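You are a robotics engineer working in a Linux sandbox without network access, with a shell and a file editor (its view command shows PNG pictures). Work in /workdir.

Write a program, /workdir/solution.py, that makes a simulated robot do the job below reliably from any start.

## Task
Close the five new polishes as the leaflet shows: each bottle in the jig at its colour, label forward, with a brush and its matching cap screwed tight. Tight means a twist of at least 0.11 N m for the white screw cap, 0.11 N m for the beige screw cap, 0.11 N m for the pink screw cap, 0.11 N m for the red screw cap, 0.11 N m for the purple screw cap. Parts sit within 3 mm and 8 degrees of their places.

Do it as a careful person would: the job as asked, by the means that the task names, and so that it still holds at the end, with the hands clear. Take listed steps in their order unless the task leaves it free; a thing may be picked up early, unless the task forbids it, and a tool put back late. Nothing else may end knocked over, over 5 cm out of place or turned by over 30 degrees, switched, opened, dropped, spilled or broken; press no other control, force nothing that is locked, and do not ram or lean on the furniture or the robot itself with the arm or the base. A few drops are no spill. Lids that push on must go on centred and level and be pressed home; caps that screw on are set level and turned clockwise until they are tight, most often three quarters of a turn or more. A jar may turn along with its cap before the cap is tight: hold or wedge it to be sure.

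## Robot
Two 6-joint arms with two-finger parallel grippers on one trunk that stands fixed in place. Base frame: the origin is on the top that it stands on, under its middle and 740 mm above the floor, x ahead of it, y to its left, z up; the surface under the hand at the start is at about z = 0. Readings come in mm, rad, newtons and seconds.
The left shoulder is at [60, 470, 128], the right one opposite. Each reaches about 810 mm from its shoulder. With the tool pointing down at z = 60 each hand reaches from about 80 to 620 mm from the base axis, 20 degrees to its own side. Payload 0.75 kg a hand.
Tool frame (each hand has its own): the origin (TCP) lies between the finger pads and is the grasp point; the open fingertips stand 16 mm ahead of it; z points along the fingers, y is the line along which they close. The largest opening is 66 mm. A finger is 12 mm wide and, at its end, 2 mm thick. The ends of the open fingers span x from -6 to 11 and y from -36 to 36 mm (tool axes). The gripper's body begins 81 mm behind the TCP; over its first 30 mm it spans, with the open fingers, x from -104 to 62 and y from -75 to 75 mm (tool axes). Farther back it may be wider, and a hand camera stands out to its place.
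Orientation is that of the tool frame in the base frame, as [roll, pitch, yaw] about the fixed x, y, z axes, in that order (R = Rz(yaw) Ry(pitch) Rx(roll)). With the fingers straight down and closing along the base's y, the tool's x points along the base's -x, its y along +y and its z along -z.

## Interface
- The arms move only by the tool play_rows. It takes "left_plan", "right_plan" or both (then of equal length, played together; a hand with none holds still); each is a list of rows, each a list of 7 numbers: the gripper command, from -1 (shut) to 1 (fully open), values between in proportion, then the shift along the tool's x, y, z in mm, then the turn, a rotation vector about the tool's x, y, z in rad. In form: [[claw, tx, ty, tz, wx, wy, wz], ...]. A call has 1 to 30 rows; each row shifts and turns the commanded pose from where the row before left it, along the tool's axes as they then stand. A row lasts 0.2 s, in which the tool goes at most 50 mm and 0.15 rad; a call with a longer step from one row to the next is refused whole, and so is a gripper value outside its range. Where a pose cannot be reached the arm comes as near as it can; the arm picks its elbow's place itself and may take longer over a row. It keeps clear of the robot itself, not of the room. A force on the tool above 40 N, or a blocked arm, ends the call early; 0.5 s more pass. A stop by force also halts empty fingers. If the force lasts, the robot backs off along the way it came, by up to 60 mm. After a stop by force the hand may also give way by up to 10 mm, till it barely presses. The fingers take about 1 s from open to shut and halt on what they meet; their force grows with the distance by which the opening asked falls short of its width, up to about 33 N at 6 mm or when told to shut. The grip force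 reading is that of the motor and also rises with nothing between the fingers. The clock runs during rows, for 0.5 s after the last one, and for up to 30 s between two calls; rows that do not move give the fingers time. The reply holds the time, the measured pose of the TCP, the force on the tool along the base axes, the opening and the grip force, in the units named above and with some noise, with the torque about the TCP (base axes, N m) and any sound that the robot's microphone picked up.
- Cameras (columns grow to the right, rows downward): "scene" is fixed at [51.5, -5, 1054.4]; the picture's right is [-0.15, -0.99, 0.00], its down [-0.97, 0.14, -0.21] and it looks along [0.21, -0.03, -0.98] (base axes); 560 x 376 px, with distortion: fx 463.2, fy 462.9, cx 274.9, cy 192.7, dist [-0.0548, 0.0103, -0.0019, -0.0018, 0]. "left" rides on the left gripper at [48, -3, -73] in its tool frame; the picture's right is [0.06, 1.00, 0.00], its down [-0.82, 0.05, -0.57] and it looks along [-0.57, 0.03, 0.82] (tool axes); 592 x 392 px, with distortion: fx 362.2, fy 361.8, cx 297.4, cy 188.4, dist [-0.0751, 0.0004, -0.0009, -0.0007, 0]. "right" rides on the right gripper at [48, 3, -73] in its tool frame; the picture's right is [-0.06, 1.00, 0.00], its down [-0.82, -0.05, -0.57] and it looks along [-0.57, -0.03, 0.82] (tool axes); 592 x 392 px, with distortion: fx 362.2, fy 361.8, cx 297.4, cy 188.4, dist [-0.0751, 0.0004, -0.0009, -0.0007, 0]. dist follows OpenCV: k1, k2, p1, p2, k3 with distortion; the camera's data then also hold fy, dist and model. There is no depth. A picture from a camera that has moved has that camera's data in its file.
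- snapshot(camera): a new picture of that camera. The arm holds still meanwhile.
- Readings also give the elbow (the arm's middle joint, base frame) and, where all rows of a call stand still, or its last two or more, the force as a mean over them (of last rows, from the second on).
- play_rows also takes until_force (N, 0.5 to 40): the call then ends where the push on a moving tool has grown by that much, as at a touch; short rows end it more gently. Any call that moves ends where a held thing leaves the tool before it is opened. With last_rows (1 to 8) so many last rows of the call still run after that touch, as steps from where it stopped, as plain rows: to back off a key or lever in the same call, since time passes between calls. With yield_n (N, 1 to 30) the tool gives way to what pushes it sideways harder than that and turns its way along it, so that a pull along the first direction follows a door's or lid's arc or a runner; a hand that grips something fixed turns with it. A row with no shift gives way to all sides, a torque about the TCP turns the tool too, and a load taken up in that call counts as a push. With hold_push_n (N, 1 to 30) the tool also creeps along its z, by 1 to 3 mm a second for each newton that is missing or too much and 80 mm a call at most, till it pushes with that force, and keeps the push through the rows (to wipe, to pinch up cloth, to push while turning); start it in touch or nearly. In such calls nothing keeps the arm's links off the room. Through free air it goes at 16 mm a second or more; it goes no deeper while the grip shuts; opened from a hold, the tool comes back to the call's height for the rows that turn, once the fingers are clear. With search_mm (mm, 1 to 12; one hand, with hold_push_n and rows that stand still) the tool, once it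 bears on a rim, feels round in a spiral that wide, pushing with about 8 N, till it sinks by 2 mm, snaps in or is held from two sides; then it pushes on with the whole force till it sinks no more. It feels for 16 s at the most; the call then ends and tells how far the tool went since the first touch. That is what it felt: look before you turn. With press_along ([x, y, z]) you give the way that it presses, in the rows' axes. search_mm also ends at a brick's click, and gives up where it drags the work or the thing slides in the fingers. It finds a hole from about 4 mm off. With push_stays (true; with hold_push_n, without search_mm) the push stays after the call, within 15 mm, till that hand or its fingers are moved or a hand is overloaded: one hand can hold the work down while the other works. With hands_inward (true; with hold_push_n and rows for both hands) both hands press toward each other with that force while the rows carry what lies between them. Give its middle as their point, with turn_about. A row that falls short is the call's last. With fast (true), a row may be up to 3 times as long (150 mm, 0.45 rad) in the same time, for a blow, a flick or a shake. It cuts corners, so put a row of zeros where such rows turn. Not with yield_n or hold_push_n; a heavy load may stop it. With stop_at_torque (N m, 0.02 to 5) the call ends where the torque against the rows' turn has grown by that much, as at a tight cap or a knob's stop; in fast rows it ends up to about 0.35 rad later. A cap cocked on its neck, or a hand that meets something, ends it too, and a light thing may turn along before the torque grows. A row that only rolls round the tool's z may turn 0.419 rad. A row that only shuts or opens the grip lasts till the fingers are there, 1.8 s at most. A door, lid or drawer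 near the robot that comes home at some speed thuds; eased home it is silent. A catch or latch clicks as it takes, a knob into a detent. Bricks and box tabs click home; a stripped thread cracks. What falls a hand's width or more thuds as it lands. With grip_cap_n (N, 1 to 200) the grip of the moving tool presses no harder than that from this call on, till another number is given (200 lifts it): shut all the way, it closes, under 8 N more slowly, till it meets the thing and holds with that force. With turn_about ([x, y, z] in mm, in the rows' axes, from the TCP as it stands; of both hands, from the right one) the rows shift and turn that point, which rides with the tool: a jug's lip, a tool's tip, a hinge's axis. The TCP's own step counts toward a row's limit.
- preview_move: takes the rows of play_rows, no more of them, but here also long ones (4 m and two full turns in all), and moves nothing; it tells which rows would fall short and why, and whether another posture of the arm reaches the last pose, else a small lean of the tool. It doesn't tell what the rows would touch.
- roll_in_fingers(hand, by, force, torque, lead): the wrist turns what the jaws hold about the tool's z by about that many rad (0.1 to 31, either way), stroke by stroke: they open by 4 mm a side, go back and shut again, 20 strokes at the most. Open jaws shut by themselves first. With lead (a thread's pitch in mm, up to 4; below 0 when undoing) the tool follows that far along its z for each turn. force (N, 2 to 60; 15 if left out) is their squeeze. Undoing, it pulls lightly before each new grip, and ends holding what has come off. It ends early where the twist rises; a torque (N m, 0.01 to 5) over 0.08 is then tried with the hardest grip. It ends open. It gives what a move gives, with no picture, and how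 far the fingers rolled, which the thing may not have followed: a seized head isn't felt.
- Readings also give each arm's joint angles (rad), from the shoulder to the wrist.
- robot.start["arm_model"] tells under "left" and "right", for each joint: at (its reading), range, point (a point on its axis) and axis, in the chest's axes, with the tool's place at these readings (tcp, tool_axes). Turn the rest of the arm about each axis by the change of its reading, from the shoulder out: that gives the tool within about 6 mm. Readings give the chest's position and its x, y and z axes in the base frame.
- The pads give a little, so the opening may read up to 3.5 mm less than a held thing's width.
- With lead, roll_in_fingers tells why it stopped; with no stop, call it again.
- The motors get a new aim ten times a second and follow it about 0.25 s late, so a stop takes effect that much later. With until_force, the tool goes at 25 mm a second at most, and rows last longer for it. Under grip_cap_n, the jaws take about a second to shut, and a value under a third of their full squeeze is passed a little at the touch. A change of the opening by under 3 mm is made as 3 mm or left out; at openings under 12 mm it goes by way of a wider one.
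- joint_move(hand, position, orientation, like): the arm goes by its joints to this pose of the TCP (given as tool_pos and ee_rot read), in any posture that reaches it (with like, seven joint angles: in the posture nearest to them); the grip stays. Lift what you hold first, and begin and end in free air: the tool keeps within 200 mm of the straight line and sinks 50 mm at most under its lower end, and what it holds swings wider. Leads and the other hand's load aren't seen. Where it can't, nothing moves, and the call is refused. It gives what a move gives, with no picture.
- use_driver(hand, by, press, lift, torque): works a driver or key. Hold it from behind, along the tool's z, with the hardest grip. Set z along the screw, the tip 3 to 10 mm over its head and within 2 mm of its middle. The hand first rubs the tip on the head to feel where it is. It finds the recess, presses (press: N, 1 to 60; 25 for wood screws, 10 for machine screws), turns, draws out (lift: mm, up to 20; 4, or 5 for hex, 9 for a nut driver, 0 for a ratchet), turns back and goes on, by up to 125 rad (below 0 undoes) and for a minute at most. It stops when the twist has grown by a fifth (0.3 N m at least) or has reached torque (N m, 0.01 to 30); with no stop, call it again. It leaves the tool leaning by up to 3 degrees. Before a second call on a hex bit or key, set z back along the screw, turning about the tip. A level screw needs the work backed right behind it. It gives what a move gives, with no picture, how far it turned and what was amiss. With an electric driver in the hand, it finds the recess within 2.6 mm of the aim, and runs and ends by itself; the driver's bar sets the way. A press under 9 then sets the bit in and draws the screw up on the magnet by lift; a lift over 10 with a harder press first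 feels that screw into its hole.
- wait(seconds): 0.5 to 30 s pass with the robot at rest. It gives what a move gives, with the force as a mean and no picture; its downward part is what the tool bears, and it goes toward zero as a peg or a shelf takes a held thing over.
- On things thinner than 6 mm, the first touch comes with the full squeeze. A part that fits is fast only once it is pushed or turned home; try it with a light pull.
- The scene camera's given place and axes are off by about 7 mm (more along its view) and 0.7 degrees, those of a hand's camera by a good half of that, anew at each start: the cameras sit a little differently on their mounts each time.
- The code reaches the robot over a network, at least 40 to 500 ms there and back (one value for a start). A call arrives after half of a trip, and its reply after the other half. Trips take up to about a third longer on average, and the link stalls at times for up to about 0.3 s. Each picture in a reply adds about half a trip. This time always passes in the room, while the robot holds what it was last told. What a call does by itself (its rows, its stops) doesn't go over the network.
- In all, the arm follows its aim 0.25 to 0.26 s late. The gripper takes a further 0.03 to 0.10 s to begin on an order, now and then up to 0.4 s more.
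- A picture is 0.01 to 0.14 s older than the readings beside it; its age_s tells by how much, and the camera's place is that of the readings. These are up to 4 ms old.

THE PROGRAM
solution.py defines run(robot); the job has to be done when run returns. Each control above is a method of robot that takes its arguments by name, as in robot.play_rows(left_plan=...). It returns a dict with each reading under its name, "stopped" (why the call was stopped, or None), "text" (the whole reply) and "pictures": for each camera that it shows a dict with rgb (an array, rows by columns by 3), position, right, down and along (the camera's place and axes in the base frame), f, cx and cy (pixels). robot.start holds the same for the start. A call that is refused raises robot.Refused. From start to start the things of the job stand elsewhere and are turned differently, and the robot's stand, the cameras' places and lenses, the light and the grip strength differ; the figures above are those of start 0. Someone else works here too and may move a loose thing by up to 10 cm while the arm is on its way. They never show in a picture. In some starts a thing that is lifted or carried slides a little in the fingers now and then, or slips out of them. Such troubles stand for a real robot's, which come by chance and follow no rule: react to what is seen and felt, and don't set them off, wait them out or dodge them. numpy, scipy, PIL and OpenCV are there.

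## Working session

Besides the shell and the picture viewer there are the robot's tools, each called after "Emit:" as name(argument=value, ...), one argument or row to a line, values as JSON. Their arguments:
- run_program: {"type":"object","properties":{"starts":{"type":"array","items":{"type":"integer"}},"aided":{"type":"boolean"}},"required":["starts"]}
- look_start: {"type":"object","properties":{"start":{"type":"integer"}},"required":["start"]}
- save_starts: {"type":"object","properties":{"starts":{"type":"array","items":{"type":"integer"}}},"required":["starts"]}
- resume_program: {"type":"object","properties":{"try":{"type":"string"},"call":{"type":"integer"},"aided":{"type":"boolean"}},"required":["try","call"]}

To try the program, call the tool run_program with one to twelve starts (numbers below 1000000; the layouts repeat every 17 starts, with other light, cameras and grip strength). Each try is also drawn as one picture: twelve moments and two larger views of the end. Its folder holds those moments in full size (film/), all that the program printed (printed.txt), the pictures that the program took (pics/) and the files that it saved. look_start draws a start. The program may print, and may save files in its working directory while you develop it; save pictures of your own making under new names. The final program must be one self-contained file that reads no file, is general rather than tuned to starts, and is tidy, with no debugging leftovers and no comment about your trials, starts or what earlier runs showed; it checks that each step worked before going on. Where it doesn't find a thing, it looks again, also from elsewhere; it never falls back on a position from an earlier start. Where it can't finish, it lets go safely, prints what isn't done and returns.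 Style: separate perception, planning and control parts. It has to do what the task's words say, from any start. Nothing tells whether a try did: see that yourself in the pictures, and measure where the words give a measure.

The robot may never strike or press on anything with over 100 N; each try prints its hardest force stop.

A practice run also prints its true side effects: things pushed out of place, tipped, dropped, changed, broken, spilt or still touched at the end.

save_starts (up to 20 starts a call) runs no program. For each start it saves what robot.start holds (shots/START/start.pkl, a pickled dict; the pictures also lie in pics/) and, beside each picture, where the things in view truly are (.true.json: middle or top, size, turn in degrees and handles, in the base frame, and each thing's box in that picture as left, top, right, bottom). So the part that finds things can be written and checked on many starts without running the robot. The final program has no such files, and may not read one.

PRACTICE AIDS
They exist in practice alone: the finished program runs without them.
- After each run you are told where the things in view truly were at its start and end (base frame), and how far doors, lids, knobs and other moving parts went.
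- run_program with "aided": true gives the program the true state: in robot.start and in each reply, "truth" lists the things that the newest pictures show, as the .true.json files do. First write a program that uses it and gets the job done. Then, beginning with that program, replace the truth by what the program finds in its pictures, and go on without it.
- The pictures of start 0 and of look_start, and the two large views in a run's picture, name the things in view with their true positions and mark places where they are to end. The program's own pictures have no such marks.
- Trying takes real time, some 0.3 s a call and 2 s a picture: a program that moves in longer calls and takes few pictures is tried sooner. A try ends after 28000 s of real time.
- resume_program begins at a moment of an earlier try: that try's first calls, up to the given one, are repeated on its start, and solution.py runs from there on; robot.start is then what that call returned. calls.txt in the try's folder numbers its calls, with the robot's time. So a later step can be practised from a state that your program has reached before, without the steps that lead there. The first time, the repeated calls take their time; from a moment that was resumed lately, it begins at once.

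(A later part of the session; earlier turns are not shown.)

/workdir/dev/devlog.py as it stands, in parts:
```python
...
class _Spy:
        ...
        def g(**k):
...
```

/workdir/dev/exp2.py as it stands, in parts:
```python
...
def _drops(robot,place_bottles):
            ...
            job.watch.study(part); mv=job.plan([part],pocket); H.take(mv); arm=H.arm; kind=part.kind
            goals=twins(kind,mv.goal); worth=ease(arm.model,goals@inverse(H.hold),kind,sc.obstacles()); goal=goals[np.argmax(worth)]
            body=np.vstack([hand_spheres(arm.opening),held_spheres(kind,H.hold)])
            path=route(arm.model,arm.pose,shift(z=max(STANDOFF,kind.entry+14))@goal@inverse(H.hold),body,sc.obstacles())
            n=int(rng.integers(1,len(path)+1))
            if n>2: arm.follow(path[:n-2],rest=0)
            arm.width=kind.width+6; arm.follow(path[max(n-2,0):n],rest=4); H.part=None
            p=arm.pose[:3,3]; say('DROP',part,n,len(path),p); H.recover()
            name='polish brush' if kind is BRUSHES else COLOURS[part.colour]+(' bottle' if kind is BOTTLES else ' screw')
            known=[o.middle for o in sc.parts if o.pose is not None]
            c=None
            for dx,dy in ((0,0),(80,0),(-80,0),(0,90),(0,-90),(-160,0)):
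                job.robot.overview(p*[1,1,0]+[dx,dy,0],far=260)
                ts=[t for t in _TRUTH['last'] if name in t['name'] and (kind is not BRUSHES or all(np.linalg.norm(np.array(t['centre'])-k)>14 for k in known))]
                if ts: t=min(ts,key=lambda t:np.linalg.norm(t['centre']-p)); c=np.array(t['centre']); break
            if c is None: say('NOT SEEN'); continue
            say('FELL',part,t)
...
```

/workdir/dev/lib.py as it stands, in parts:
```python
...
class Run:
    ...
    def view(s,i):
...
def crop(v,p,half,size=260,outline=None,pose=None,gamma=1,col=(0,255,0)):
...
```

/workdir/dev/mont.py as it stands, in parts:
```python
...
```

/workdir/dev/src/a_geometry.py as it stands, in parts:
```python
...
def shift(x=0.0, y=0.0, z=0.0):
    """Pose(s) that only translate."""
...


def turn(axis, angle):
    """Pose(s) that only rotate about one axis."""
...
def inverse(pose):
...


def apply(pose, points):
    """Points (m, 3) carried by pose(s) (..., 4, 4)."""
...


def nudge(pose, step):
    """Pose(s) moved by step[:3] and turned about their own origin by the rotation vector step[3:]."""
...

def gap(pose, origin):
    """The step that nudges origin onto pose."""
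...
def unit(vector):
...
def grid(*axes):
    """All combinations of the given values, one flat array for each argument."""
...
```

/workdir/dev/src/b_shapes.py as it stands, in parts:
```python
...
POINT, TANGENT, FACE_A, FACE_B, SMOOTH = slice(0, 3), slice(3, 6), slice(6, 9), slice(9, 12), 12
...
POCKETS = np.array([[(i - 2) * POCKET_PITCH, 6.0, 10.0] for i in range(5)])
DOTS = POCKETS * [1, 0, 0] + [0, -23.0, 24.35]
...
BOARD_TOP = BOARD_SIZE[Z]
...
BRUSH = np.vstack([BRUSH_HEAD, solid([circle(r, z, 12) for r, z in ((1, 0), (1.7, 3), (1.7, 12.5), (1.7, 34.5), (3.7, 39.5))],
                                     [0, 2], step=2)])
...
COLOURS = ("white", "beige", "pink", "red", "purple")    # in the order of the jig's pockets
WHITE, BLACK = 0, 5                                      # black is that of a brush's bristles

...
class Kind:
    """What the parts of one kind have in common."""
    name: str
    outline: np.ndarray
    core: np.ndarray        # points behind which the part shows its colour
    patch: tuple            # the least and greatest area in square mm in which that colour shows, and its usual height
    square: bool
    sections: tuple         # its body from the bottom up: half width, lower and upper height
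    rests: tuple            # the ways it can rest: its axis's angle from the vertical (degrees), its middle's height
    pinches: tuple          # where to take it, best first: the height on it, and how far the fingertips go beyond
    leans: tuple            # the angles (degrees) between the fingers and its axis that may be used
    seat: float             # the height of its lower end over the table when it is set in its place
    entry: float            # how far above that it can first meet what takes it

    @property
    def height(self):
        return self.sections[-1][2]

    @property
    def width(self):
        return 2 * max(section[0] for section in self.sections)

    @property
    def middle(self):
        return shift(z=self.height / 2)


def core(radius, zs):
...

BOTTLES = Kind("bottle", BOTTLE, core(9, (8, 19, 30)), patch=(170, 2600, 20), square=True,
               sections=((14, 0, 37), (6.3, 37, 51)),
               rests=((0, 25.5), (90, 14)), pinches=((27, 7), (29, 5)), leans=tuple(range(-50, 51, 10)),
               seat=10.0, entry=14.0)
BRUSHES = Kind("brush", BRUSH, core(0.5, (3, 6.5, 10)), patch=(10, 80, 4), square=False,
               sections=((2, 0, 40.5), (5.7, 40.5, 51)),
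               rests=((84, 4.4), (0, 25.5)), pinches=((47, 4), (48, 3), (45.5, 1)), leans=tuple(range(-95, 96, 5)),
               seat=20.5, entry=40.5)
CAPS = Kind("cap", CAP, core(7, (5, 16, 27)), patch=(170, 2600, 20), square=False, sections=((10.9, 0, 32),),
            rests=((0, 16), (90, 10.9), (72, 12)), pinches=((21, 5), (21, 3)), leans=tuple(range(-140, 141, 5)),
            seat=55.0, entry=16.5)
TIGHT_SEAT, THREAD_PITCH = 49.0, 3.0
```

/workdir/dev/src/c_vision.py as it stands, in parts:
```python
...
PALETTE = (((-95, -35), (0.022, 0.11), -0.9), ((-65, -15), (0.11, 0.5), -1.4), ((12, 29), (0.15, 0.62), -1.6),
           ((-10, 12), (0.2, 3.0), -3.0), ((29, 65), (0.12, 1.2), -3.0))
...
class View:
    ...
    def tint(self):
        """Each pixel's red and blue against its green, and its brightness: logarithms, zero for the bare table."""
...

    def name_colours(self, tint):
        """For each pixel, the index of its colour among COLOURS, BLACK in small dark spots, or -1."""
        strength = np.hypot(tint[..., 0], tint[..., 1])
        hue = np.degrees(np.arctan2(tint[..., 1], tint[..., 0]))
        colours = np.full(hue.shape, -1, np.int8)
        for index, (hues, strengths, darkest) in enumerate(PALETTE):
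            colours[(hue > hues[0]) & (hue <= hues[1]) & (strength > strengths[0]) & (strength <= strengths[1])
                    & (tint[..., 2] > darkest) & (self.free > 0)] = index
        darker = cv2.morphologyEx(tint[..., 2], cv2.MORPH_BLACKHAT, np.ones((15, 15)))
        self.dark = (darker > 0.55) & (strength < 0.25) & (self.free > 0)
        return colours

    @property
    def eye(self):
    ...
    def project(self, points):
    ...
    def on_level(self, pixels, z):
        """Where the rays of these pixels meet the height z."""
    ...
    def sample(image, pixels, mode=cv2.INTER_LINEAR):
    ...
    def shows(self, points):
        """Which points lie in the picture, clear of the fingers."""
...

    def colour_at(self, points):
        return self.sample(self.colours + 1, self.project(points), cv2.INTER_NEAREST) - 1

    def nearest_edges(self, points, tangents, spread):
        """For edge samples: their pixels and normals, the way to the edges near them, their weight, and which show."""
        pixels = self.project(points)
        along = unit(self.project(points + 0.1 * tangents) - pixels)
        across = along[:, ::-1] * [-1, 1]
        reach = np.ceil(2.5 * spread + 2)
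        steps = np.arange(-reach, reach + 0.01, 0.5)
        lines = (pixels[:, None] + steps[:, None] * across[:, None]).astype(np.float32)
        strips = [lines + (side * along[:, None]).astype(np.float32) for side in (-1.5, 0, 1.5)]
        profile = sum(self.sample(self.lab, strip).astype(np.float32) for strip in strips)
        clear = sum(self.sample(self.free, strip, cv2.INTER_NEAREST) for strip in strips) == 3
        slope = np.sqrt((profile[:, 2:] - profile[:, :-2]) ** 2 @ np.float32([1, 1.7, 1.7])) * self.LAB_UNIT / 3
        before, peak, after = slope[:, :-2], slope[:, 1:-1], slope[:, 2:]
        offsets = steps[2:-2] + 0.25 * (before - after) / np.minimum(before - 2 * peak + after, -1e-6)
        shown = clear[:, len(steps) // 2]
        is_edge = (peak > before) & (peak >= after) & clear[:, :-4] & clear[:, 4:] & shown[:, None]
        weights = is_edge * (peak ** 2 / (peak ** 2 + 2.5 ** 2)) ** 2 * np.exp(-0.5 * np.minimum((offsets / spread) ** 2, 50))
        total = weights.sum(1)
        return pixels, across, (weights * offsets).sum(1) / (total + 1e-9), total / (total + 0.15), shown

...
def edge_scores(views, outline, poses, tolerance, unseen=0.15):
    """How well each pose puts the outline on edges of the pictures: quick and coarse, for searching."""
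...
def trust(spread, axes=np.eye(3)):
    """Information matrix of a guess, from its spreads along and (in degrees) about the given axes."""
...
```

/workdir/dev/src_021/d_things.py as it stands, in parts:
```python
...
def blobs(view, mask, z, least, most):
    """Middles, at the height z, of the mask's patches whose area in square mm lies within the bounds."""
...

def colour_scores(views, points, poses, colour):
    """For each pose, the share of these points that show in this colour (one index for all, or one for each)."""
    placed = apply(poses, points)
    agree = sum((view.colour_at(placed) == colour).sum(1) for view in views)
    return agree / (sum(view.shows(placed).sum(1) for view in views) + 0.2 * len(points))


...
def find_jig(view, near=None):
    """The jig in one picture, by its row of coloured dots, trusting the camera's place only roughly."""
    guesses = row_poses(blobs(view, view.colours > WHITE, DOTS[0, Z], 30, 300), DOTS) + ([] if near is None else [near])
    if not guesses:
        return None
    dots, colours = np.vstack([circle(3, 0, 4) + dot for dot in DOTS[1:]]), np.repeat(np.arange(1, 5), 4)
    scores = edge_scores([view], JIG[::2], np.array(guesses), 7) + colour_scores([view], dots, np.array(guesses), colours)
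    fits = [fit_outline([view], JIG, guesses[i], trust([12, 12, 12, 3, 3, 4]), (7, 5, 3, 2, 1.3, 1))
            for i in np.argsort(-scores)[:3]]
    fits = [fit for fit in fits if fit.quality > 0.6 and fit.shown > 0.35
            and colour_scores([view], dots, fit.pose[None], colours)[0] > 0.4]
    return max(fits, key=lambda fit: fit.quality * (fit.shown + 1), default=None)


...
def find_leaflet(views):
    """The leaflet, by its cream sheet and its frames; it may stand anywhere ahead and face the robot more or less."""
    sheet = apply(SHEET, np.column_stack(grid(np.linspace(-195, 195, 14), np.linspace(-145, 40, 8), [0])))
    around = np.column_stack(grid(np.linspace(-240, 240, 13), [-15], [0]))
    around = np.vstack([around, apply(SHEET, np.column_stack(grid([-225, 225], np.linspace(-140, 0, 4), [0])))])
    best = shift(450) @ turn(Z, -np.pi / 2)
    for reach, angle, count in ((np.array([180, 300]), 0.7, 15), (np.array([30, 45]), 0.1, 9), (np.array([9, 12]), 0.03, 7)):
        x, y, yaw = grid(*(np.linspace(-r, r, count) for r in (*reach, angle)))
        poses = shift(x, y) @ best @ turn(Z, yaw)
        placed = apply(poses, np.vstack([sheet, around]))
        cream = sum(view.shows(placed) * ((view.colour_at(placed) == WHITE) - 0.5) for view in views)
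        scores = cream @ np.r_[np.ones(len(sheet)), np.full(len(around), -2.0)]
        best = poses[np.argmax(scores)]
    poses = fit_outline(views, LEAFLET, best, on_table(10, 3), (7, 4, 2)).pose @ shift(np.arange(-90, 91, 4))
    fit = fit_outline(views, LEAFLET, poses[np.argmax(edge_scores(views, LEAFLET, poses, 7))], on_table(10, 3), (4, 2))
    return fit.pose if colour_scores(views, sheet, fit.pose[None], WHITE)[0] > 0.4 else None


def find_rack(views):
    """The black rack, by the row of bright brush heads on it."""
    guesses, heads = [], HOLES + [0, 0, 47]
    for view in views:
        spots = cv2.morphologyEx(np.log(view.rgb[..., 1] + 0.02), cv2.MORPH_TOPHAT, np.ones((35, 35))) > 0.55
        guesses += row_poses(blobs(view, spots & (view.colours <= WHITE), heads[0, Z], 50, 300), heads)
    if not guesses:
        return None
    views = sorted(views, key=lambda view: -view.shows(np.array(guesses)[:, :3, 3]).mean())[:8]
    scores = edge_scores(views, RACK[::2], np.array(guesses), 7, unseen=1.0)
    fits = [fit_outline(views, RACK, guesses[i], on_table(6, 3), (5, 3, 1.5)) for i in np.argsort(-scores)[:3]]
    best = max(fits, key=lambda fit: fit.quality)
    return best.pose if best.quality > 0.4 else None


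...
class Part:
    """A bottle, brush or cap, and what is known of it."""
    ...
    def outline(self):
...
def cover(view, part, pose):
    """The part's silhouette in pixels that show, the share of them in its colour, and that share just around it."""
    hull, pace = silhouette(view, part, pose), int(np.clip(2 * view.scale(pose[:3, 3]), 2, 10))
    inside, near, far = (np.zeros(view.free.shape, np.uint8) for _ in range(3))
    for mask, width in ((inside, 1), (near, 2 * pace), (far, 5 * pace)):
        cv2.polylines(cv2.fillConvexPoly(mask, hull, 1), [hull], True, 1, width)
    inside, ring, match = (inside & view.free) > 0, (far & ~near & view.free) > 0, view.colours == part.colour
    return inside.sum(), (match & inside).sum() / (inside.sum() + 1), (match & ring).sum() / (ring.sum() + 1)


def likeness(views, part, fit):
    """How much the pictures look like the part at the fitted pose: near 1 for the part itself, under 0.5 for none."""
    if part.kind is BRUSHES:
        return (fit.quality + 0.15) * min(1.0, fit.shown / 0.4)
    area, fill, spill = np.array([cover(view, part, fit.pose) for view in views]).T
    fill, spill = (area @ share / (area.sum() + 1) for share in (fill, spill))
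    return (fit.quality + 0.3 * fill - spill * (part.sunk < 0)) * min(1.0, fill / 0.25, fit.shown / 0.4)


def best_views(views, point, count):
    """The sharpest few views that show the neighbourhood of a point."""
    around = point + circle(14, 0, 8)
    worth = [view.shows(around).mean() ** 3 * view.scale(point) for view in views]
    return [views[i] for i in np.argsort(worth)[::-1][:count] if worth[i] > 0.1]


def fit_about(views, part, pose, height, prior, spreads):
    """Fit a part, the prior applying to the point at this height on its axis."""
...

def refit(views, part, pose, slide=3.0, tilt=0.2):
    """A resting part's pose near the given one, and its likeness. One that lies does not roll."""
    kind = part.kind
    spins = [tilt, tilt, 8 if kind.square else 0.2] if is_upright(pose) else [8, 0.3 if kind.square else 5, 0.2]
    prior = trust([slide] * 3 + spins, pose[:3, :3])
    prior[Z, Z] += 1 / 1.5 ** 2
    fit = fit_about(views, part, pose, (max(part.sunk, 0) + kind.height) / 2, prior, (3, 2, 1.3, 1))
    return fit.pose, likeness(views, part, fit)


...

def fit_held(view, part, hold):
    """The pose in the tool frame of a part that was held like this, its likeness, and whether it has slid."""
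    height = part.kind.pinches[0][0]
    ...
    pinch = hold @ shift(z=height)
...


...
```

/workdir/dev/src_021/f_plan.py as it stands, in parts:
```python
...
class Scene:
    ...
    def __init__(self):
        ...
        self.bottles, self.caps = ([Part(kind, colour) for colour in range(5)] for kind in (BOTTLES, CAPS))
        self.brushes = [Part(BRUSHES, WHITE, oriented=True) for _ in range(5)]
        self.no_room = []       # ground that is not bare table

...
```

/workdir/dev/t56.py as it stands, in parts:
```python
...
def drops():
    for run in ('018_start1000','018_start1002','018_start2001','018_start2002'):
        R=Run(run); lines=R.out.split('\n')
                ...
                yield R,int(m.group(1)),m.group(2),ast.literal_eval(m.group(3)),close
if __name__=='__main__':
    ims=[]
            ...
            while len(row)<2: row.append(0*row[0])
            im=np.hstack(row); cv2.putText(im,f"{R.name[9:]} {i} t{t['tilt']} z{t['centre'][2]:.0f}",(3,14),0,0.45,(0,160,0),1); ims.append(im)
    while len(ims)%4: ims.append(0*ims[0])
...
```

```bash
cd /workdir/dev; python - <<'E'
import re
def sub(f,a,b,n=1):
    s=open('src/'+f).read(); assert s.count(a)>=1,(f,a); 
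    if n==1: assert s.count(a)==1,(f,a,s.count(a))
    open('src/'+f,'w').write(s.replace(a,b))
open('ed.py','w').write('''def sub(f,a,b,n=1):
    s=open('/workdir/dev/src/'+f).read(); assert s.count(a)>=1,(f,a)
    if n==1: assert s.count(a)==1,(f,a,s.count(a))
    open('/workdir/dev/src/'+f,'w').write(s.replace(a,b))
def between(f,a,b,new):
    s=open('/workdir/dev/src/'+f).read(); assert s.count(a)==1,(f,a,s.count(a)); i=s.index(a); j=len(s) if b is None else s.index(b,i)
    open('/workdir/dev/src/'+f,'w').write(s[:i]+new+s[j:])
''')
from ed import *
between('c_vision.py','    def name_colours(self, tint):','    @property\n    def eye','''    def name_colours(self, tint):
        """For each pixel, a bit for each of COLOURS that is set where it shows, and one for BLACK in small dark spots."""
        strength = np.hypot(tint[..., 0], tint[..., 1])
        hue = np.degrees(np.arctan2(tint[..., 1], tint[..., 0]))
        masks = [(hue > hues[0]) & (hue <= hues[1]) & (strength > strengths[0]) & (strength <= strengths[1])
                 & (tint[..., 2] > darkest) for hues, strengths, darkest in PALETTE]
        masks.append((cv2.morphologyEx(tint[..., 2], cv2.MORPH_BLACKHAT, np.ones((15, 15))) > 0.55) & (strength < 0.25))
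        return sum(mask.astype(np.uint8) << index for index, mask in enumerate(masks)) * self.free

    def mask(self, *colours):
        return self.colours & sum(1 << colour for colour in colours) > 0

''')
between('c_vision.py','    def colour_at(self, points):','    def nearest_edges','''    def has_colour(self, points, colour):
        return self.sample(self.colours, self.project(points), cv2.INTER_NEAREST) >> colour & 1

''')
sub('d_things.py','(view.colour_at(placed) == colour).sum(1)','view.has_colour(placed, colour).sum(1)')
sub('d_things.py','blobs(view, view.colours > WHITE, DOTS','blobs(view, view.mask(*TINTED), DOTS')
sub('d_things.py','np.repeat(np.arange(1, 5), 4)','np.repeat(TINTED, 4)')
sub('d_things.py','((view.colour_at(placed) == WHITE) - 0.5)','(view.has_colour(placed, WHITE) - 0.5)')
sub('d_things.py','spots & (view.colours <= WHITE)','spots & ~view.mask(*TINTED)')
sub('d_things.py','view.colours == part.colour','view.mask(part.colour)')
sub('b_shapes.py','WHITE, BLACK = 0, 5                                      # black is that of a brush\'s bristles','WHITE, TINTED, BLACK = 0, (1, 2, 3, 4), 5                # black is that of a brush\'s bristles')
sub('f_plan.py','Part(BRUSHES, WHITE, oriented=True)','Part(BRUSHES, BLACK, oriented=True)')
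between('d_things.py','def likeness(views, part, fit):','def best_views','''def likeness(views, part, fit):
    """How much the pictures look like the part at the fitted pose: near 1 for the part itself, under 0.5 for none."""
    if part.kind is BRUSHES:
        bristles = 1.0 if part.sunk > 0 else colour_scores(views, BRUSHES.core, fit.pose[None], BLACK)[0]
        return (fit.quality + 0.15) * min(1.0, bristles / 0.4, fit.shown / 0.4)
    area, fill, spill = np.array([cover(view, part, fit.pose) for view in views]).T
    fill, spill = (area @ share / (area.sum() + 1) for share in (fill, spill))
    return (fit.quality + 0.3 * fill - spill * (part.sunk < 0)) * min(1.0, fill / 0.25, fit.shown / 0.4)


''')
between('d_things.py','def refit(views','def fit_held','''def refit(views, part, pose, slide=3.0, rise=1.5, tilt=0.2):
    """A part's pose near the given one, and its likeness; slide, rise and tilt (degrees) tell how far off that may be."""
    prior = trust([slide, slide, rise, tilt, tilt, 8]) + (0 if part.kind.square else trust([np.inf] * 5 + [0.2], pose[:3, :3]))
    fit = fit_about(views, part, pose, (max(part.sunk, 0) + part.kind.height) / 2, prior, (3, 2, 1.3, 1))
    return fit.pose, likeness(views, part, fit)


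def rough_scores(views, part, poses):
    """A quick measure of how much the pictures look like the part at each pose."""
    return edge_scores(views, part.outline[::3], poses, 3) + 0.3 * colour_scores(views, part.kind.core, poses, part.colour)


def wander(views, part, pose, spread, count=250):
    """The most likely pose about a guess, found by random steps of this spread (angles in degrees) that narrow."""
    random, centre = np.random.default_rng(0), shift(*part.kind.core.mean(0))
    best = (pose @ centre)[None]
    for scale in 0.65 ** np.arange(6):
        steps = scale * np.r_[spread[:3], np.radians(spread[3:])] * random.normal(size=(count, 6))
        trials = np.concatenate([best, nudge(best[random.integers(len(best), size=count)], steps)])
        best = trials[np.argsort(-rough_scores(views, part, trials @ inverse(centre)))[:10]]
    return best[0] @ inverse(centre)


def rest_poses(kind, rest, level, points, yaws):
    """Poses of a part that rests in this way on a level, its core above or below one of the points."""
    (tilt, height), (index, yaw) = rest, grid(range(len(points)), yaws)
    poses = shift(z=level + height) @ turn(Z, yaw) @ turn(Y, np.radians(tilt)) @ inverse(kind.middle)
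    return shift(*(points[index] - apply(poses, kind.core.mean(0))[:, 0]).T[:2]) @ poses


def fit_part(views, part, point, levels):
    """The best pose for a part whose core shows near the point, and its likeness.

    It is taken to rest on one of the levels unless two views or more show it leaning on something.
    """
    kind, views = part.kind, best_views(views, point, 4)
    if not views:
        return None, 0.0
    around = point + min(kind.width / 2, 9) * np.column_stack(grid(np.linspace(-1, 1, 7), np.linspace(-1, 1, 7), [0]))
    guesses = []
    for rest, level in itertools.product(kind.rests, levels):
        span = 2 * np.pi if rest[0] else np.pi / 2 if kind.square else 0.1
        poses = rest_poses(kind, rest, level, around, np.arange(0, span, np.pi / (36 if kind is BRUSHES else 12)))
        poses = poses[np.argsort(-colour_scores(views, kind.core, poses, part.colour))[:max(49, len(poses) // 4)]]
        scores = rough_scores(views, part, poses)
        guesses.append((scores.max(), poses[np.argmax(scores)]))
    guesses = [pose for _, pose in sorted(guesses, key=lambda guess: -guess[0])]
    pose, like = max((refit(views, part, pose) for pose in guesses[:4]), key=lambda found: found[1])
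    if len(views) > 1 and like < kind.likeness + 0.25:
        leaning = [wander(views, part, guess, [4, 4, 7, 25, 25, 25]) for guess in [pose, *guesses[:3]]]
        other, more = max((refit(views, part, guess, rise=3, tilt=6) for guess in leaning), key=lambda found: found[1])
        if more > like + 0.1:
            return other, more
    return pose, like


def colour_spots(views, part):
    """Places where the part's colour shows as it would on the part."""
    if part.kind is BRUSHES:
        points = [point for view in views for point in bristle_spots(view, part)]
    else:
        points = [point for view in views for point in blobs(view, view.mask(part.colour), 20.0, 170, 2600)]
    spots = []
    for point in points:
        if all(np.linalg.norm(point - spot) > 14 for spot in spots):
            spots.append(np.median([other for other in points if np.linalg.norm(other - point) < 14], 0))
    return spots


def bristle_spots(view, brush, count=6):
    """The few dark spots from which something most like a brush extends."""
    rows, columns = np.nonzero(view.mask(BLACK)[::3, ::3])
    if not len(rows):
        return []
    points = view.on_level(3 * np.c_[columns, rows], 6.0)
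    points = points[np.unique(np.round(points / 4), axis=0, return_index=True)[1]]
    worth = np.zeros(len(points))
    for rest in BRUSHES.rests:
        poses = rest_poses(BRUSHES, rest, BOARD_TOP / 2, points, np.arange(0, 6.28 if rest[0] else 0.1, np.pi / 18))
        scores = edge_scores([view], brush.outline[::9], poses, 5) + 0.3 * colour_scores([view], BRUSHES.core, poses, BLACK)
        worth = np.maximum(worth, scores.reshape(len(points), -1).max(1))
    spots = []
    for point in points[np.argsort(-worth)]:
        if len(spots) < count and all(np.linalg.norm(point - spot) > 14 for spot in spots):
            spots.append(point)
    return spots


''')
s=open('src/b_shapes.py').read()
s=s.replace('''    patch: tuple            # the least and greatest area in square mm in which that colour shows, and its usual height
''','''    likeness: float         # from this likeness on it counts as seen
''').replace('patch=(170, 2600, 20), square=True','likeness=0.6, square=True').replace('patch=(10, 80, 4)','likeness=0.55').replace('patch=(170, 2600, 20)','likeness=0.7')
open('src/b_shapes.py','w').write(s)
E
cat > t62.py <<'E'
from t56 import *
from multiprocessing import Pool
def partof(name):
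    if name=='brush': return Part(BRUSHES,BLACK)
    c,k=name.split(); return Part(BOTTLES if k=='bottle' else CAPS,COLOURS.index(c))
def err(part,pose,t):
    c=(pose@part.kind.middle)[:3,3]; return f"d={(c-t['centre']).round().astype(int)} tilt={np.degrees(np.arccos(np.clip(pose[2,2],-1,1))):.0f}"
D=list(drops())
def one(k):
    R,i,name,t,close=D[k]; part=partof(name); v=R.view(i); t0=time.time()
    spots=colour_spots([v],part); t1=time.time(); fits=[fit_part([v],part,s,(0,8)) for s in spots]; t2=time.time()
    fits=[(f,s) for f,s in zip(fits,spots) if f[0] is not None]
    good=[(f,s) for f,s in fits if np.linalg.norm((f[0]@part.kind.middle)[:2,3]-t['centre'][:2])<22]
    bad=[round(f[1],2) for f,s in fits if np.linalg.norm((f[0]@part.kind.middle)[:2,3]-t['centre'][:2])>=22]
    o=f"{R.name[9:]} {i} {name} t{t['tilt']} z{t['centre'][2]:.0f} | {t1-t0:.1f}+{t2-t1:.1f}s false {sorted(bad)[-2:]} "
    if good:
        f,s=max(good,key=lambda g:g[0][1]); o+=f"one: {f[1]:.2f} {err(part,f[0],t)}"; p=apply(f[0],part.kind.core.mean(0))[0]
        V=[R.view(j) for j in close[:2]]; t0=time.time(); g=fit_part(V,part,p,(0,8))
        if g[0] is not None: o+=f" | two: {g[1]:.2f} {err(part,g[0],t)} {time.time()-t0:.1f}s alone {[round(refit([w],part,g[0],1.5)[1],2) for w in V]}"
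    return o
if __name__=='__main__':
    cv2.setNumThreads(1)
    with Pool(8) as P:
        for o in P.imap(one,range(len(D))): print(o)
E
nproc; time OMP_NUM_THREADS=1 python t62.py 2>&1 | sed 's/np.float64//g'
```

```text
2
1000 100 white bottle t0 z34 | 0.0+0.6s false [] one: 0.74 d=[ 3 -3 -8] tilt=0 | two: 0.78 d=[ 4 -2  0] tilt=0 3.5s alone [(0.83), (0.75)]
1000 138 pink bottle t0 z34 | 0.0+0.7s false [] one: 0.79 d=[ 4 -2  0] tilt=0 | two: 0.84 d=[ 4 -2  0] tilt=0 3.0s alone [(0.89), (0.78)]
1000 170 red bottle t0 z26 | 0.0+0.7s false [] one: 0.82 d=[ 2 -3 -1] tilt=0 | two: 0.77 d=[ 2 -3  0] tilt=0 3.2s alone [(0.78), (0.78)]
1000 226 brush t84 z4 | 0.4+2.4s false [(0.66), (0.81)] 
1000 255 brush t84 z4 | 0.4+2.4s false [(0.65), (0.8)] one: 0.80 d=[ 1 -4  0] tilt=84 | two: 0.81 d=[ 1 -4  1] tilt=84 1.0s alone [(0.79), (0.83)]
1000 288 brush t1 z26 | 0.4+2.6s false [(0.89), (0.89)] 
1000 318 brush t0 z79 | 0.3+2.6s false [(0.89), (0.92)] one: 0.57 d=[ 12  13 -46] tilt=0 | two: 0.63 d=[  2  11 -41] tilt=6 2.4s alone [(0.7), (0.0)]
1000 358 white cap t180 z16 | 0.0+0.6s false [(-0.06)] 
1000 384 beige cap t49 z29 | 0.0+0.5s false [] one: 0.61 d=[ -3  -4 -10] tilt=90 | two: 1.07 d=[ 1 -3  0] tilt=49 1.7s alone [(1.07), (1.08)]
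1000 413 red cap t90 z11 | 0.0+0.5s false [(0.62)] 
1002 101 white bottle t0 z34 | 0.0+0.6s false [] one: 0.90 d=[-5  0 -1] tilt=0 | two: 0.85 d=[-5  0 -1] tilt=0 3.4s alone [(0.94), (0.79)]
1002 130 beige bottle t0 z34 | 0.0+0.7s false [] one: 0.85 d=[-2  2 -7] tilt=0 | two: 0.84 d=[-4  1  0] tilt=0 3.2s alone [(1.01), (0.74)]
1002 158 pink bottle t0 z26 | 0.0+0.7s false [] one: 0.89 d=[-4  0 -1] tilt=0 | two: 0.92 d=[-4  1  0] tilt=0 1.1s alone [(1.04), (0.88)]
1002 183 red bottle t0 z34 | 0.0+1.5s false [(0.31), (0.46)] one: 0.90 d=[-4  2 -7] tilt=0 | two: 0.84 d=[-4  1  0] tilt=0 3.1s alone [(1.02), (0.75)]
1002 211 purple bottle t90 z14 | 0.0+0.6s false [] one: 0.68 d=[-3  2 -1] tilt=90 | two: 0.72 d=[-4  1 -1] tilt=90 3.2s alone [(0.73), (0.73)]
1002 243 brush t84 z4 | 0.6+2.4s false [(0.63), (0.72)] one: 0.83 d=[-3  1  0] tilt=84 | two: 0.90 d=[-3  1  0] tilt=84 0.9s alone [(0.86), (0.93)]
1002 274 brush t84 z4 | 0.4+2.6s false [(0.72), (0.86)] one: 0.84 d=[-4  1  0] tilt=84 | two: 0.86 d=[-4  1  0] tilt=84 1.0s alone [(0.86), (0.86)]
1002 305 brush t84 z4 | 0.2+2.5s false [(0.69), (0.83)] one: 0.81 d=[-3  0  0] tilt=84 | two: 0.77 d=[-3  0  0] tilt=84 1.9s alone [(0.79), (0.79)]
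1002 334 brush t97 z9 | 0.3+2.6s false [(0.76), (0.8)] 
1002 363 brush t91 z6 | 0.2+2.2s false [(0.85), (0.85)] one: 0.89 d=[-5 -1  7] tilt=84 | two: 0.78 d=[-3  0  0] tilt=84 1.9s alone [(0.78), (0.79)]
1002 388 white cap t90 z19 | 0.0+0.4s false [] one: 1.10 d=[-2  0  0] tilt=90 | two: 1.06 d=[-3  0  1] tilt=90 0.7s alone [(1.09), (1.11)]
1002 415 beige cap t90 z11 | 0.0+0.4s false [] one: 1.07 d=[-4  0  0] tilt=90 | two: 1.10 d=[-4  0  1] tilt=90 0.8s alone [(1.11), (1.09)]
1002 447 pink cap t90 z19 | 0.0+0.4s false [] one: 1.06 d=[-2  0  1] tilt=90 | two: 1.11 d=[-3  0  1] tilt=90 0.7s alone [(1.14), (1.12)]
1002 476 red cap t90 z11 | 0.0+0.4s false [] one: 1.10 d=[-3  0 -1] tilt=90 | two: 1.12 d=[-3  0  0] tilt=90 0.7s alone [(1.14), (1.12)]
2001 267 brush t0 z38 | 0.1+2.1s false [(0.64), (0.64)] 
2001 295 brush t84 z12 | 0.2+2.2s false [(0.74), (0.83)] one: 0.91 d=[-2  1  0] tilt=84 | two: 0.90 d=[-2  1  0] tilt=84 1.1s alone [(0.92), (0.89)]
2001 323 brush t84 z12 | 0.2+2.2s false [(0.58), (0.95)] 
2001 352 brush t0 z38 | 0.1+2.4s false [(0.54), (0.94)] 
2001 382 brush t84 z4 | 0.1+1.9s false [(0.86), (0.86)] 
2001 411 white cap t90 z19 | 0.0+0.6s false [(0.75)] one: 1.14 d=[-2  2  0] tilt=90 | two: 1.10 d=[-2  2  0] tilt=90 0.7s alone [(1.14), (1.08)]
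2001 439 beige cap t90 z11 | 0.0+0.7s false [(0.71)] one: 1.01 d=[-3  2 -1] tilt=90 | two: 1.07 d=[-2  2  0] tilt=90 0.9s alone [(1.12), (1.05)]
2001 472 pink cap t90 z11 | 0.0+0.7s false [(0.73)] one: 0.92 d=[-10   4  13] tilt=0 | two: 1.12 d=[-3  2  1] tilt=90 0.9s alone [(1.14), (1.11)]
2001 503 red cap t90 z11 | 0.0+0.0s false [] 
2002 294 brush t84 z12 | 0.2+2.3s false [(0.73), (0.75)] 
2002 323 brush t129 z20 | 0.2+2.1s false [(0.58), (0.71)] 
2002 354 brush t84 z12 | 0.3+2.2s false [(0.66), (0.94)] 
2002 382 brush t84 z4 | 0.3+2.1s false [(0.69), (0.72)] 
2002 416 brush t84 z4 | 0.2+1.8s false [(0.78), (0.85)] one: 0.57 d=[-3  2  0] tilt=84 | two: 0.85 d=[-5  2  0] tilt=84 0.2s alone [(0.8), (0.94)]
2002 451 white cap t90 z11 | 0.0+0.7s false [(0.82)] one: 0.83 d=[-5  1  0] tilt=90 | two: 0.89 d=[-4  1  0] tilt=90 1.1s alone [(1.02), (0.78)]
2002 477 beige cap t90 z11 | 0.0+0.4s false [(0.74)] 
real	0m19.653s
user	0m33.534s
sys	0m1.425s
```

```bash
cd /workdir/dev; cat > t63.py <<'E'
from t56 import *
ims=[]
for R,i,name,t,close in drops():
    if name=='brush':
        row=[crop(R.view(j),t['centre'],42,160) for j in ([i]+close)[:2]]
        im=np.hstack(row); cv2.putText(im,f"{R.name[9:]} {i} t{t['tilt']} z{t['centre'][2]:.0f}",(3,14),0,0.45,(0,160,0),1); ims.append(im)
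while len(ims)%4: ims.append(0*ims[0])
cv2.imwrite('a.png',np.vstack([np.hstack(ims[j:j+4]) for j in range(0,len(ims),4)]))
E
python t63.py
```

```text
(no output)
```

View /workdir/dev/a.png

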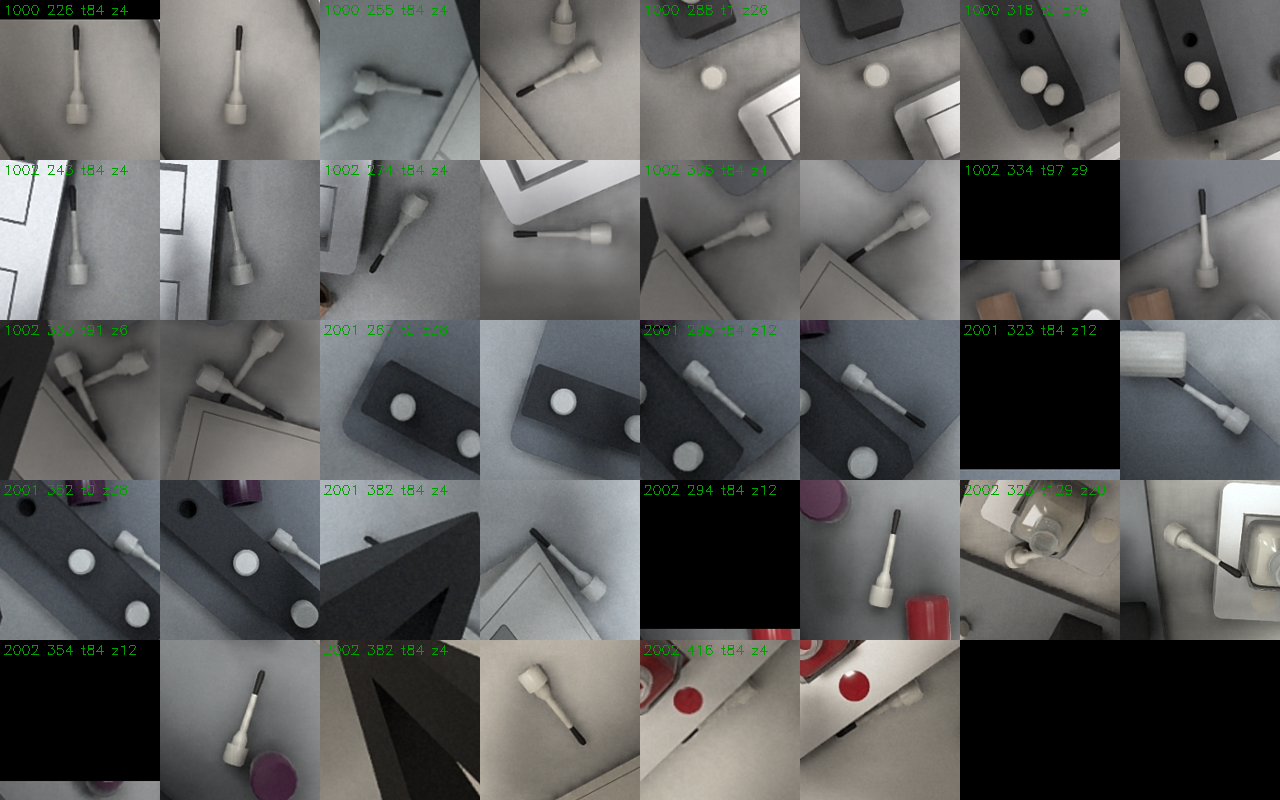

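```bash
cd /workdir/dev; cat > t64.py <<'E'
from t56 import *
from multiprocessing import Pool
D=[d for d in drops() if d[2]=='brush']
def one(k):
    R,i,name,t,close=D[k]; part=Part(BRUSHES,BLACK); out=[]
    for j in (i,close[0]):
        v=R.view(j); real=[np.array(x['centre']) for x in v.truth if 'polish brush' in x['name']]+[np.array(t['centre'])]
        for s in colour_spots([v],part):
            pose,like=fit_part([v],part,s,(0,8))
            if pose is None or like<0.5: continue
            c=(pose@part.kind.middle)[:3,3]; true=min(np.linalg.norm(c[:2]-r[:2]) for r in real)<16
            im=crop(v,c,36,128,BRUSH,pose); cv2.putText(im,f"{like:.2f}",(3,14),0,0.45,(0,160,0) if true else (0,0,255),1)
            out.append((true,like,im))
    return out
if __name__=='__main__':
    cv2.setNumThreads(1)
    with Pool(2) as P: A=sum(P.map(one,range(len(D))),[])
    print(sorted(round(l,2) for t,l,_ in A if t)); F=sorted([a for a in A if not a[0]],key=lambda a:-a[1]); print(len(F))
    ims=[a[2] for a in F[:50]]
    while len(ims)%10: ims.append(0*ims[0])
    cv2.imwrite('a.png',np.vstack([np.hstack(ims[j:j+10]) for j in range(0,len(ims),10)]))
E
OMP_NUM_THREADS=1 python t64.py | sed 's/np.float64//g'
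```

```text
[(0.51), (0.52), (0.54), (0.57), (0.57), (0.57), (0.64), (0.75), (0.76), (0.77), (0.78), (0.78), (0.78), (0.8), (0.8), (0.8), (0.8), (0.8), (0.81), (0.83), (0.83), (0.84), (0.84), (0.85), (0.85), (0.85), (0.85), (0.86), (0.86), (0.86), (0.88), (0.88), (0.89), (0.89), (0.89), (0.89), (0.89), (0.89), (0.9), (0.9), (0.9), (0.9), (0.91), (0.91), (0.92), (0.92), (0.92), (0.93), (0.94), (0.94), (0.94), (0.95)]
125
```

View /workdir/dev/a.png

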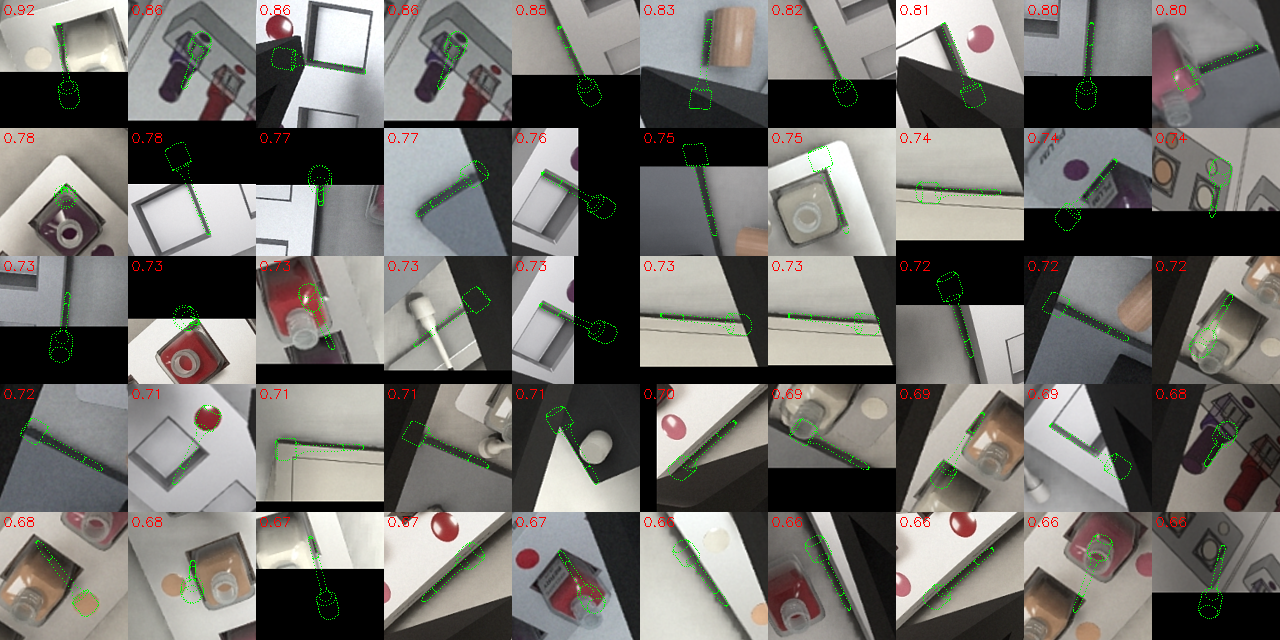

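```bash
cd /workdir/dev; python - <<'E'
from ed import *
sub('b_shapes.py','WHITE, TINTED, BLACK = 0, (1, 2, 3, 4), 5                # black is that of a brush\'s bristles','WHITE, TINTED = 0, (1, 2, 3, 4)\nBLACK, PALE = 5, 6                                       # of a brush\'s bristles, and of the rest of it')
sub('b_shapes.py','TIGHT_SEAT, THREAD_PITCH = 49.0, 3.0','STEM = core(0.3, range(16, 50, 4))\nTIGHT_SEAT, THREAD_PITCH = 49.0, 3.0')
sub('c_vision.py','''        masks.append((cv2.morphologyEx(tint[..., 2], cv2.MORPH_BLACKHAT, np.ones((15, 15))) > 0.55) & (strength < 0.25))
''','''        darker = cv2.morphologyEx(tint[..., 2], cv2.MORPH_BLACKHAT, np.ones((15, 15)))
        masks += [(darker > 0.55) & (strength < 0.25), (darker < 0.2) & (strength < 0.16) & (tint[..., 2] > -1.0)]
''')
sub('c_vision.py','''"""For each pixel, a bit for each of COLOURS that is set where it shows, and one for BLACK in small dark spots."""''','''"""For each pixel, a bit for each colour that is set where that shows; only small dark spots count as BLACK."""''')
sub('d_things.py','''def colour_scores(views, points, poses, colour):
    """For each pose, the share of these points that show in this colour (one index for all, or one for each)."""
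    placed = apply(poses, points)
    agree = sum(view.has_colour(placed, colour).sum(1) for view in views)
    return agree / (sum(view.shows(placed).sum(1) for view in views) + 0.2 * len(points))
''','''def colour_scores(views, points, poses, colour, unseen=0.0):
    """For each pose, the share of these points that show in this colour (one for all, or one for each)."""
    placed, few = apply(poses, points), 0.2 * len(points)
    agree = sum(view.has_colour(placed, colour).sum(1) for view in views)
    return (agree + few * unseen) / (sum(view.shows(placed).sum(1) for view in views) + few)
''')
sub('d_things.py','''        bristles = 1.0 if part.sunk > 0 else colour_scores(views, BRUSHES.core, fit.pose[None], BLACK)[0]
        return (fit.quality + 0.15) * min(1.0, bristles / 0.4, fit.shown / 0.4)
''','''        aside = [view for view in views if part.sunk < 0 and unit(view.eye - fit.pose[:3, 3]) @ fit.pose[:3, Z] < 0.975]
        dark, pale = (float(np.squeeze(colour_scores(aside, points, fit.pose[None], colour, unseen=1.0)))
                      for points, colour in ((BRUSHES.core, BLACK), (STEM, PALE)))
        return (fit.quality + 0.15) * min(1.0, dark / 0.5) * min(1.0, pale / 0.85, fit.shown / 0.4)
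''')
sub('d_things.py','''def rough_scores(views, part, poses):
    """A quick measure of how much the pictures look like the part at each pose."""
    return edge_scores(views, part.outline[::3], poses, 3) + 0.3 * colour_scores(views, part.kind.core, poses, part.colour)
''','''def colouring(views, part, poses):
    """For each pose, from 0 to 1, how well the colours there suit the part."""
    scores = colour_scores(views, part.kind.core, poses, part.colour)
    return scores * colour_scores(views, STEM, poses, PALE) ** 2 if part.kind is BRUSHES else scores


def rough_scores(views, part, poses):
    """A quick measure of how much the pictures look like the part at each pose."""
    return edge_scores(views, part.outline[::3], poses, 3, unseen=0.3) + 0.3 * colouring(views, part, poses)
''')
sub('d_things.py','np.argsort(-colour_scores(views, kind.core, poses, part.colour))','np.argsort(-colouring(views, part, poses))')
sub('d_things.py','edge_scores([view], brush.outline[::9], poses, 5) + 0.3 * colour_scores([view], BRUSHES.core, poses, BLACK)','edge_scores([view], brush.outline[::9], poses, 5, unseen=0.5) * colouring([view], brush, poses)')
E
OMP_NUM_THREADS=1 python t64.py | sed 's/np.float64//g'
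```

```text
[(0.53), (0.54), (0.58), (0.66), (0.66), (0.7), (0.73), (0.75), (0.76), (0.77), (0.78), (0.78), (0.78), (0.78), (0.8), (0.8), (0.8), (0.8), (0.81), (0.81), (0.83), (0.83), (0.84), (0.84), (0.85), (0.85), (0.85), (0.85), (0.86), (0.86), (0.86), (0.88), (0.88), (0.89), (0.89), (0.89), (0.89), (0.89), (0.89), (0.89), (0.9), (0.9), (0.9), (0.9), (0.91), (0.91), (0.92), (0.92), (0.92), (0.93), (0.94), (0.94), (0.94), (0.95)]
92
```

View /workdir/dev/a.png

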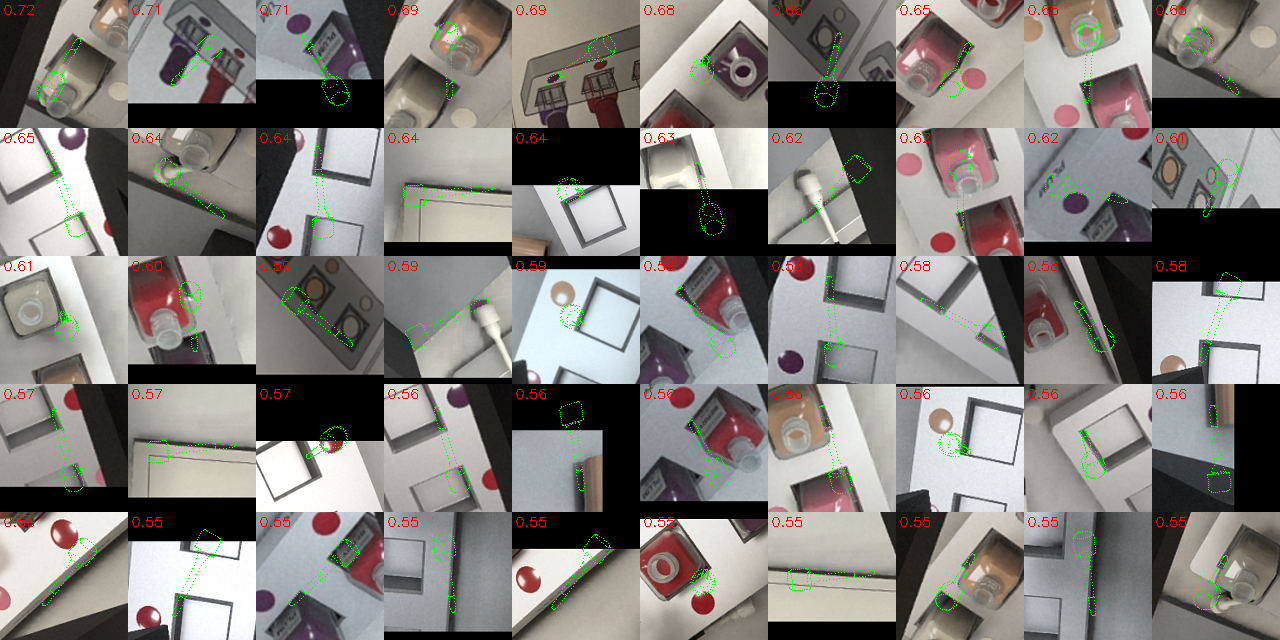

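```bash
cd /workdir/dev; cat > t65.py <<'E'
from lib import *
import re
from multiprocessing import Pool
def one(run):
    R=Run(run); when={}; began={}; pocket=None; out=[]; seats=[]
    for l in R.out.split('\n'):
        m=re.match(r'\[(\d+)\] MOVE (.*?) (\d) ',l)
        if m: pocket=int(m.group(3)); kind=m.group(2).split()[-1]; began.setdefault((kind,pocket),int(m.group(1)))
        m=re.match(r'\[(\d+)\]\s+SEAT (.*?) \[',l)
        if m: when.setdefault((m.group(2).split()[-1],pocket),int(m.group(1))); seats.append((int(m.group(1)),pocket))
    for i,pk in seats:
        v=R.view(i)
        for p in range(5):
            for kind,before,after in ((BOTTLES,None,'brush'),(BRUSHES,'bottle','cap'),(CAPS,'brush',None)):
                if before and when.get((before,p),1e9)>i: continue
                if after and began.get((after,p),1e9)<i: continue
                present=when.get((kind.name,p),1e9)<=i
                if kind is CAPS and present and when[(kind.name,p)]!=i: continue
                part=Part(kind,BLACK if kind is BRUSHES else p,sunk=-1 if kind is CAPS else kind.entry,pocket=p)
                part.pose=R.jig@shift(*POCKETS[p,:2],kind.seat)
                if v.shows(apply(part.pose,part.outline[:,POINT])).mean()<(0.9 if p!=pk else 0.3): continue
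                pose,like=refit([v],part,part.pose,slide=1.5,rise=1.0)
                at=shift(z=(max(part.sunk,0)+kind.height)/2); g=gap(pose@at,part.pose@at)
                im=crop(v,apply(part.pose@at,[0,0,0])[0],24,128,part.outline,pose); cv2.putText(im,f"{like:.2f} {g[2]:.1f}",(3,14),0,0.45,(0,160,0) if present else (0,0,255),1)
                out.append((kind.name,present,p==pk,like,np.linalg.norm(g[:3]),im))
    return out
if __name__=='__main__':
    cv2.setNumThreads(1)
    with Pool(2) as P: A=sum(P.map(one,['018_start1','018_start2','018_start3','018_start4','018_start6','018_start7','018_start9']),[])
    ims=[]
    for k in ('bottle','brush','cap'):
        for pr in (True,False):
            for own in (True,False):
                B=[a for a in A if a[:3]==(k,pr,own)]
                if B: print(k,pr,own,len(B),np.percentile([a[3] for a in B],[0,5,25,50,75,95,100]),np.percentile([a[4] for a in B],[50,95,100]))
            B=sorted([a for a in A if a[:2]==(k,pr)],key=lambda a:a[3]*(1 if pr else -1)); ims+=[a[5] for a in B[:10]]
    cv2.imwrite('a.png',np.vstack([np.hstack(ims[j:j+10]) for j in range(0,len(ims),10)]))
E
OMP_NUM_THREADS=1 python t65.py
```

```text
bottle True True 33 [0.82 0.83 0.88 0.9  0.92 0.94 0.95] [0.99 1.48 1.59]
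bottle True False 38 [0.63 0.76 0.81 0.84 0.89 0.92 0.94] [0.64 1.07 1.18]
bottle False False 19 [0.   0.   0.   0.   0.   0.   0.01] [1.26 3.28 3.32]
brush True True 33 [0.6  0.68 0.78 0.82 0.86 0.9  0.9 ] [0.94 1.49 1.63]
brush True False 40 [0.75 0.78 0.83 0.85 0.88 0.94 0.98] [0.82 1.4  1.56]
brush False True 33 [0.32 0.33 0.49 0.53 0.6  0.76 0.88] [0.95 2.37 2.75]
brush False False 42 [0.25 0.27 0.36 0.48 0.54 0.68 0.88] [0.83 2.35 3.07]
cap True True 20 [0.07 0.6  0.76 0.83 1.03 1.1  1.11] [1.05 1.46 1.5 ]
cap False True 33 [-0.18 -0.1  -0.01  0.06  0.22  0.28  0.29] [1.23 2.42 2.89]
cap False False 21 [-0.07 -0.04 -0.03 -0.01  0.03  0.15  0.18] [1.41 2.22 2.31]
```

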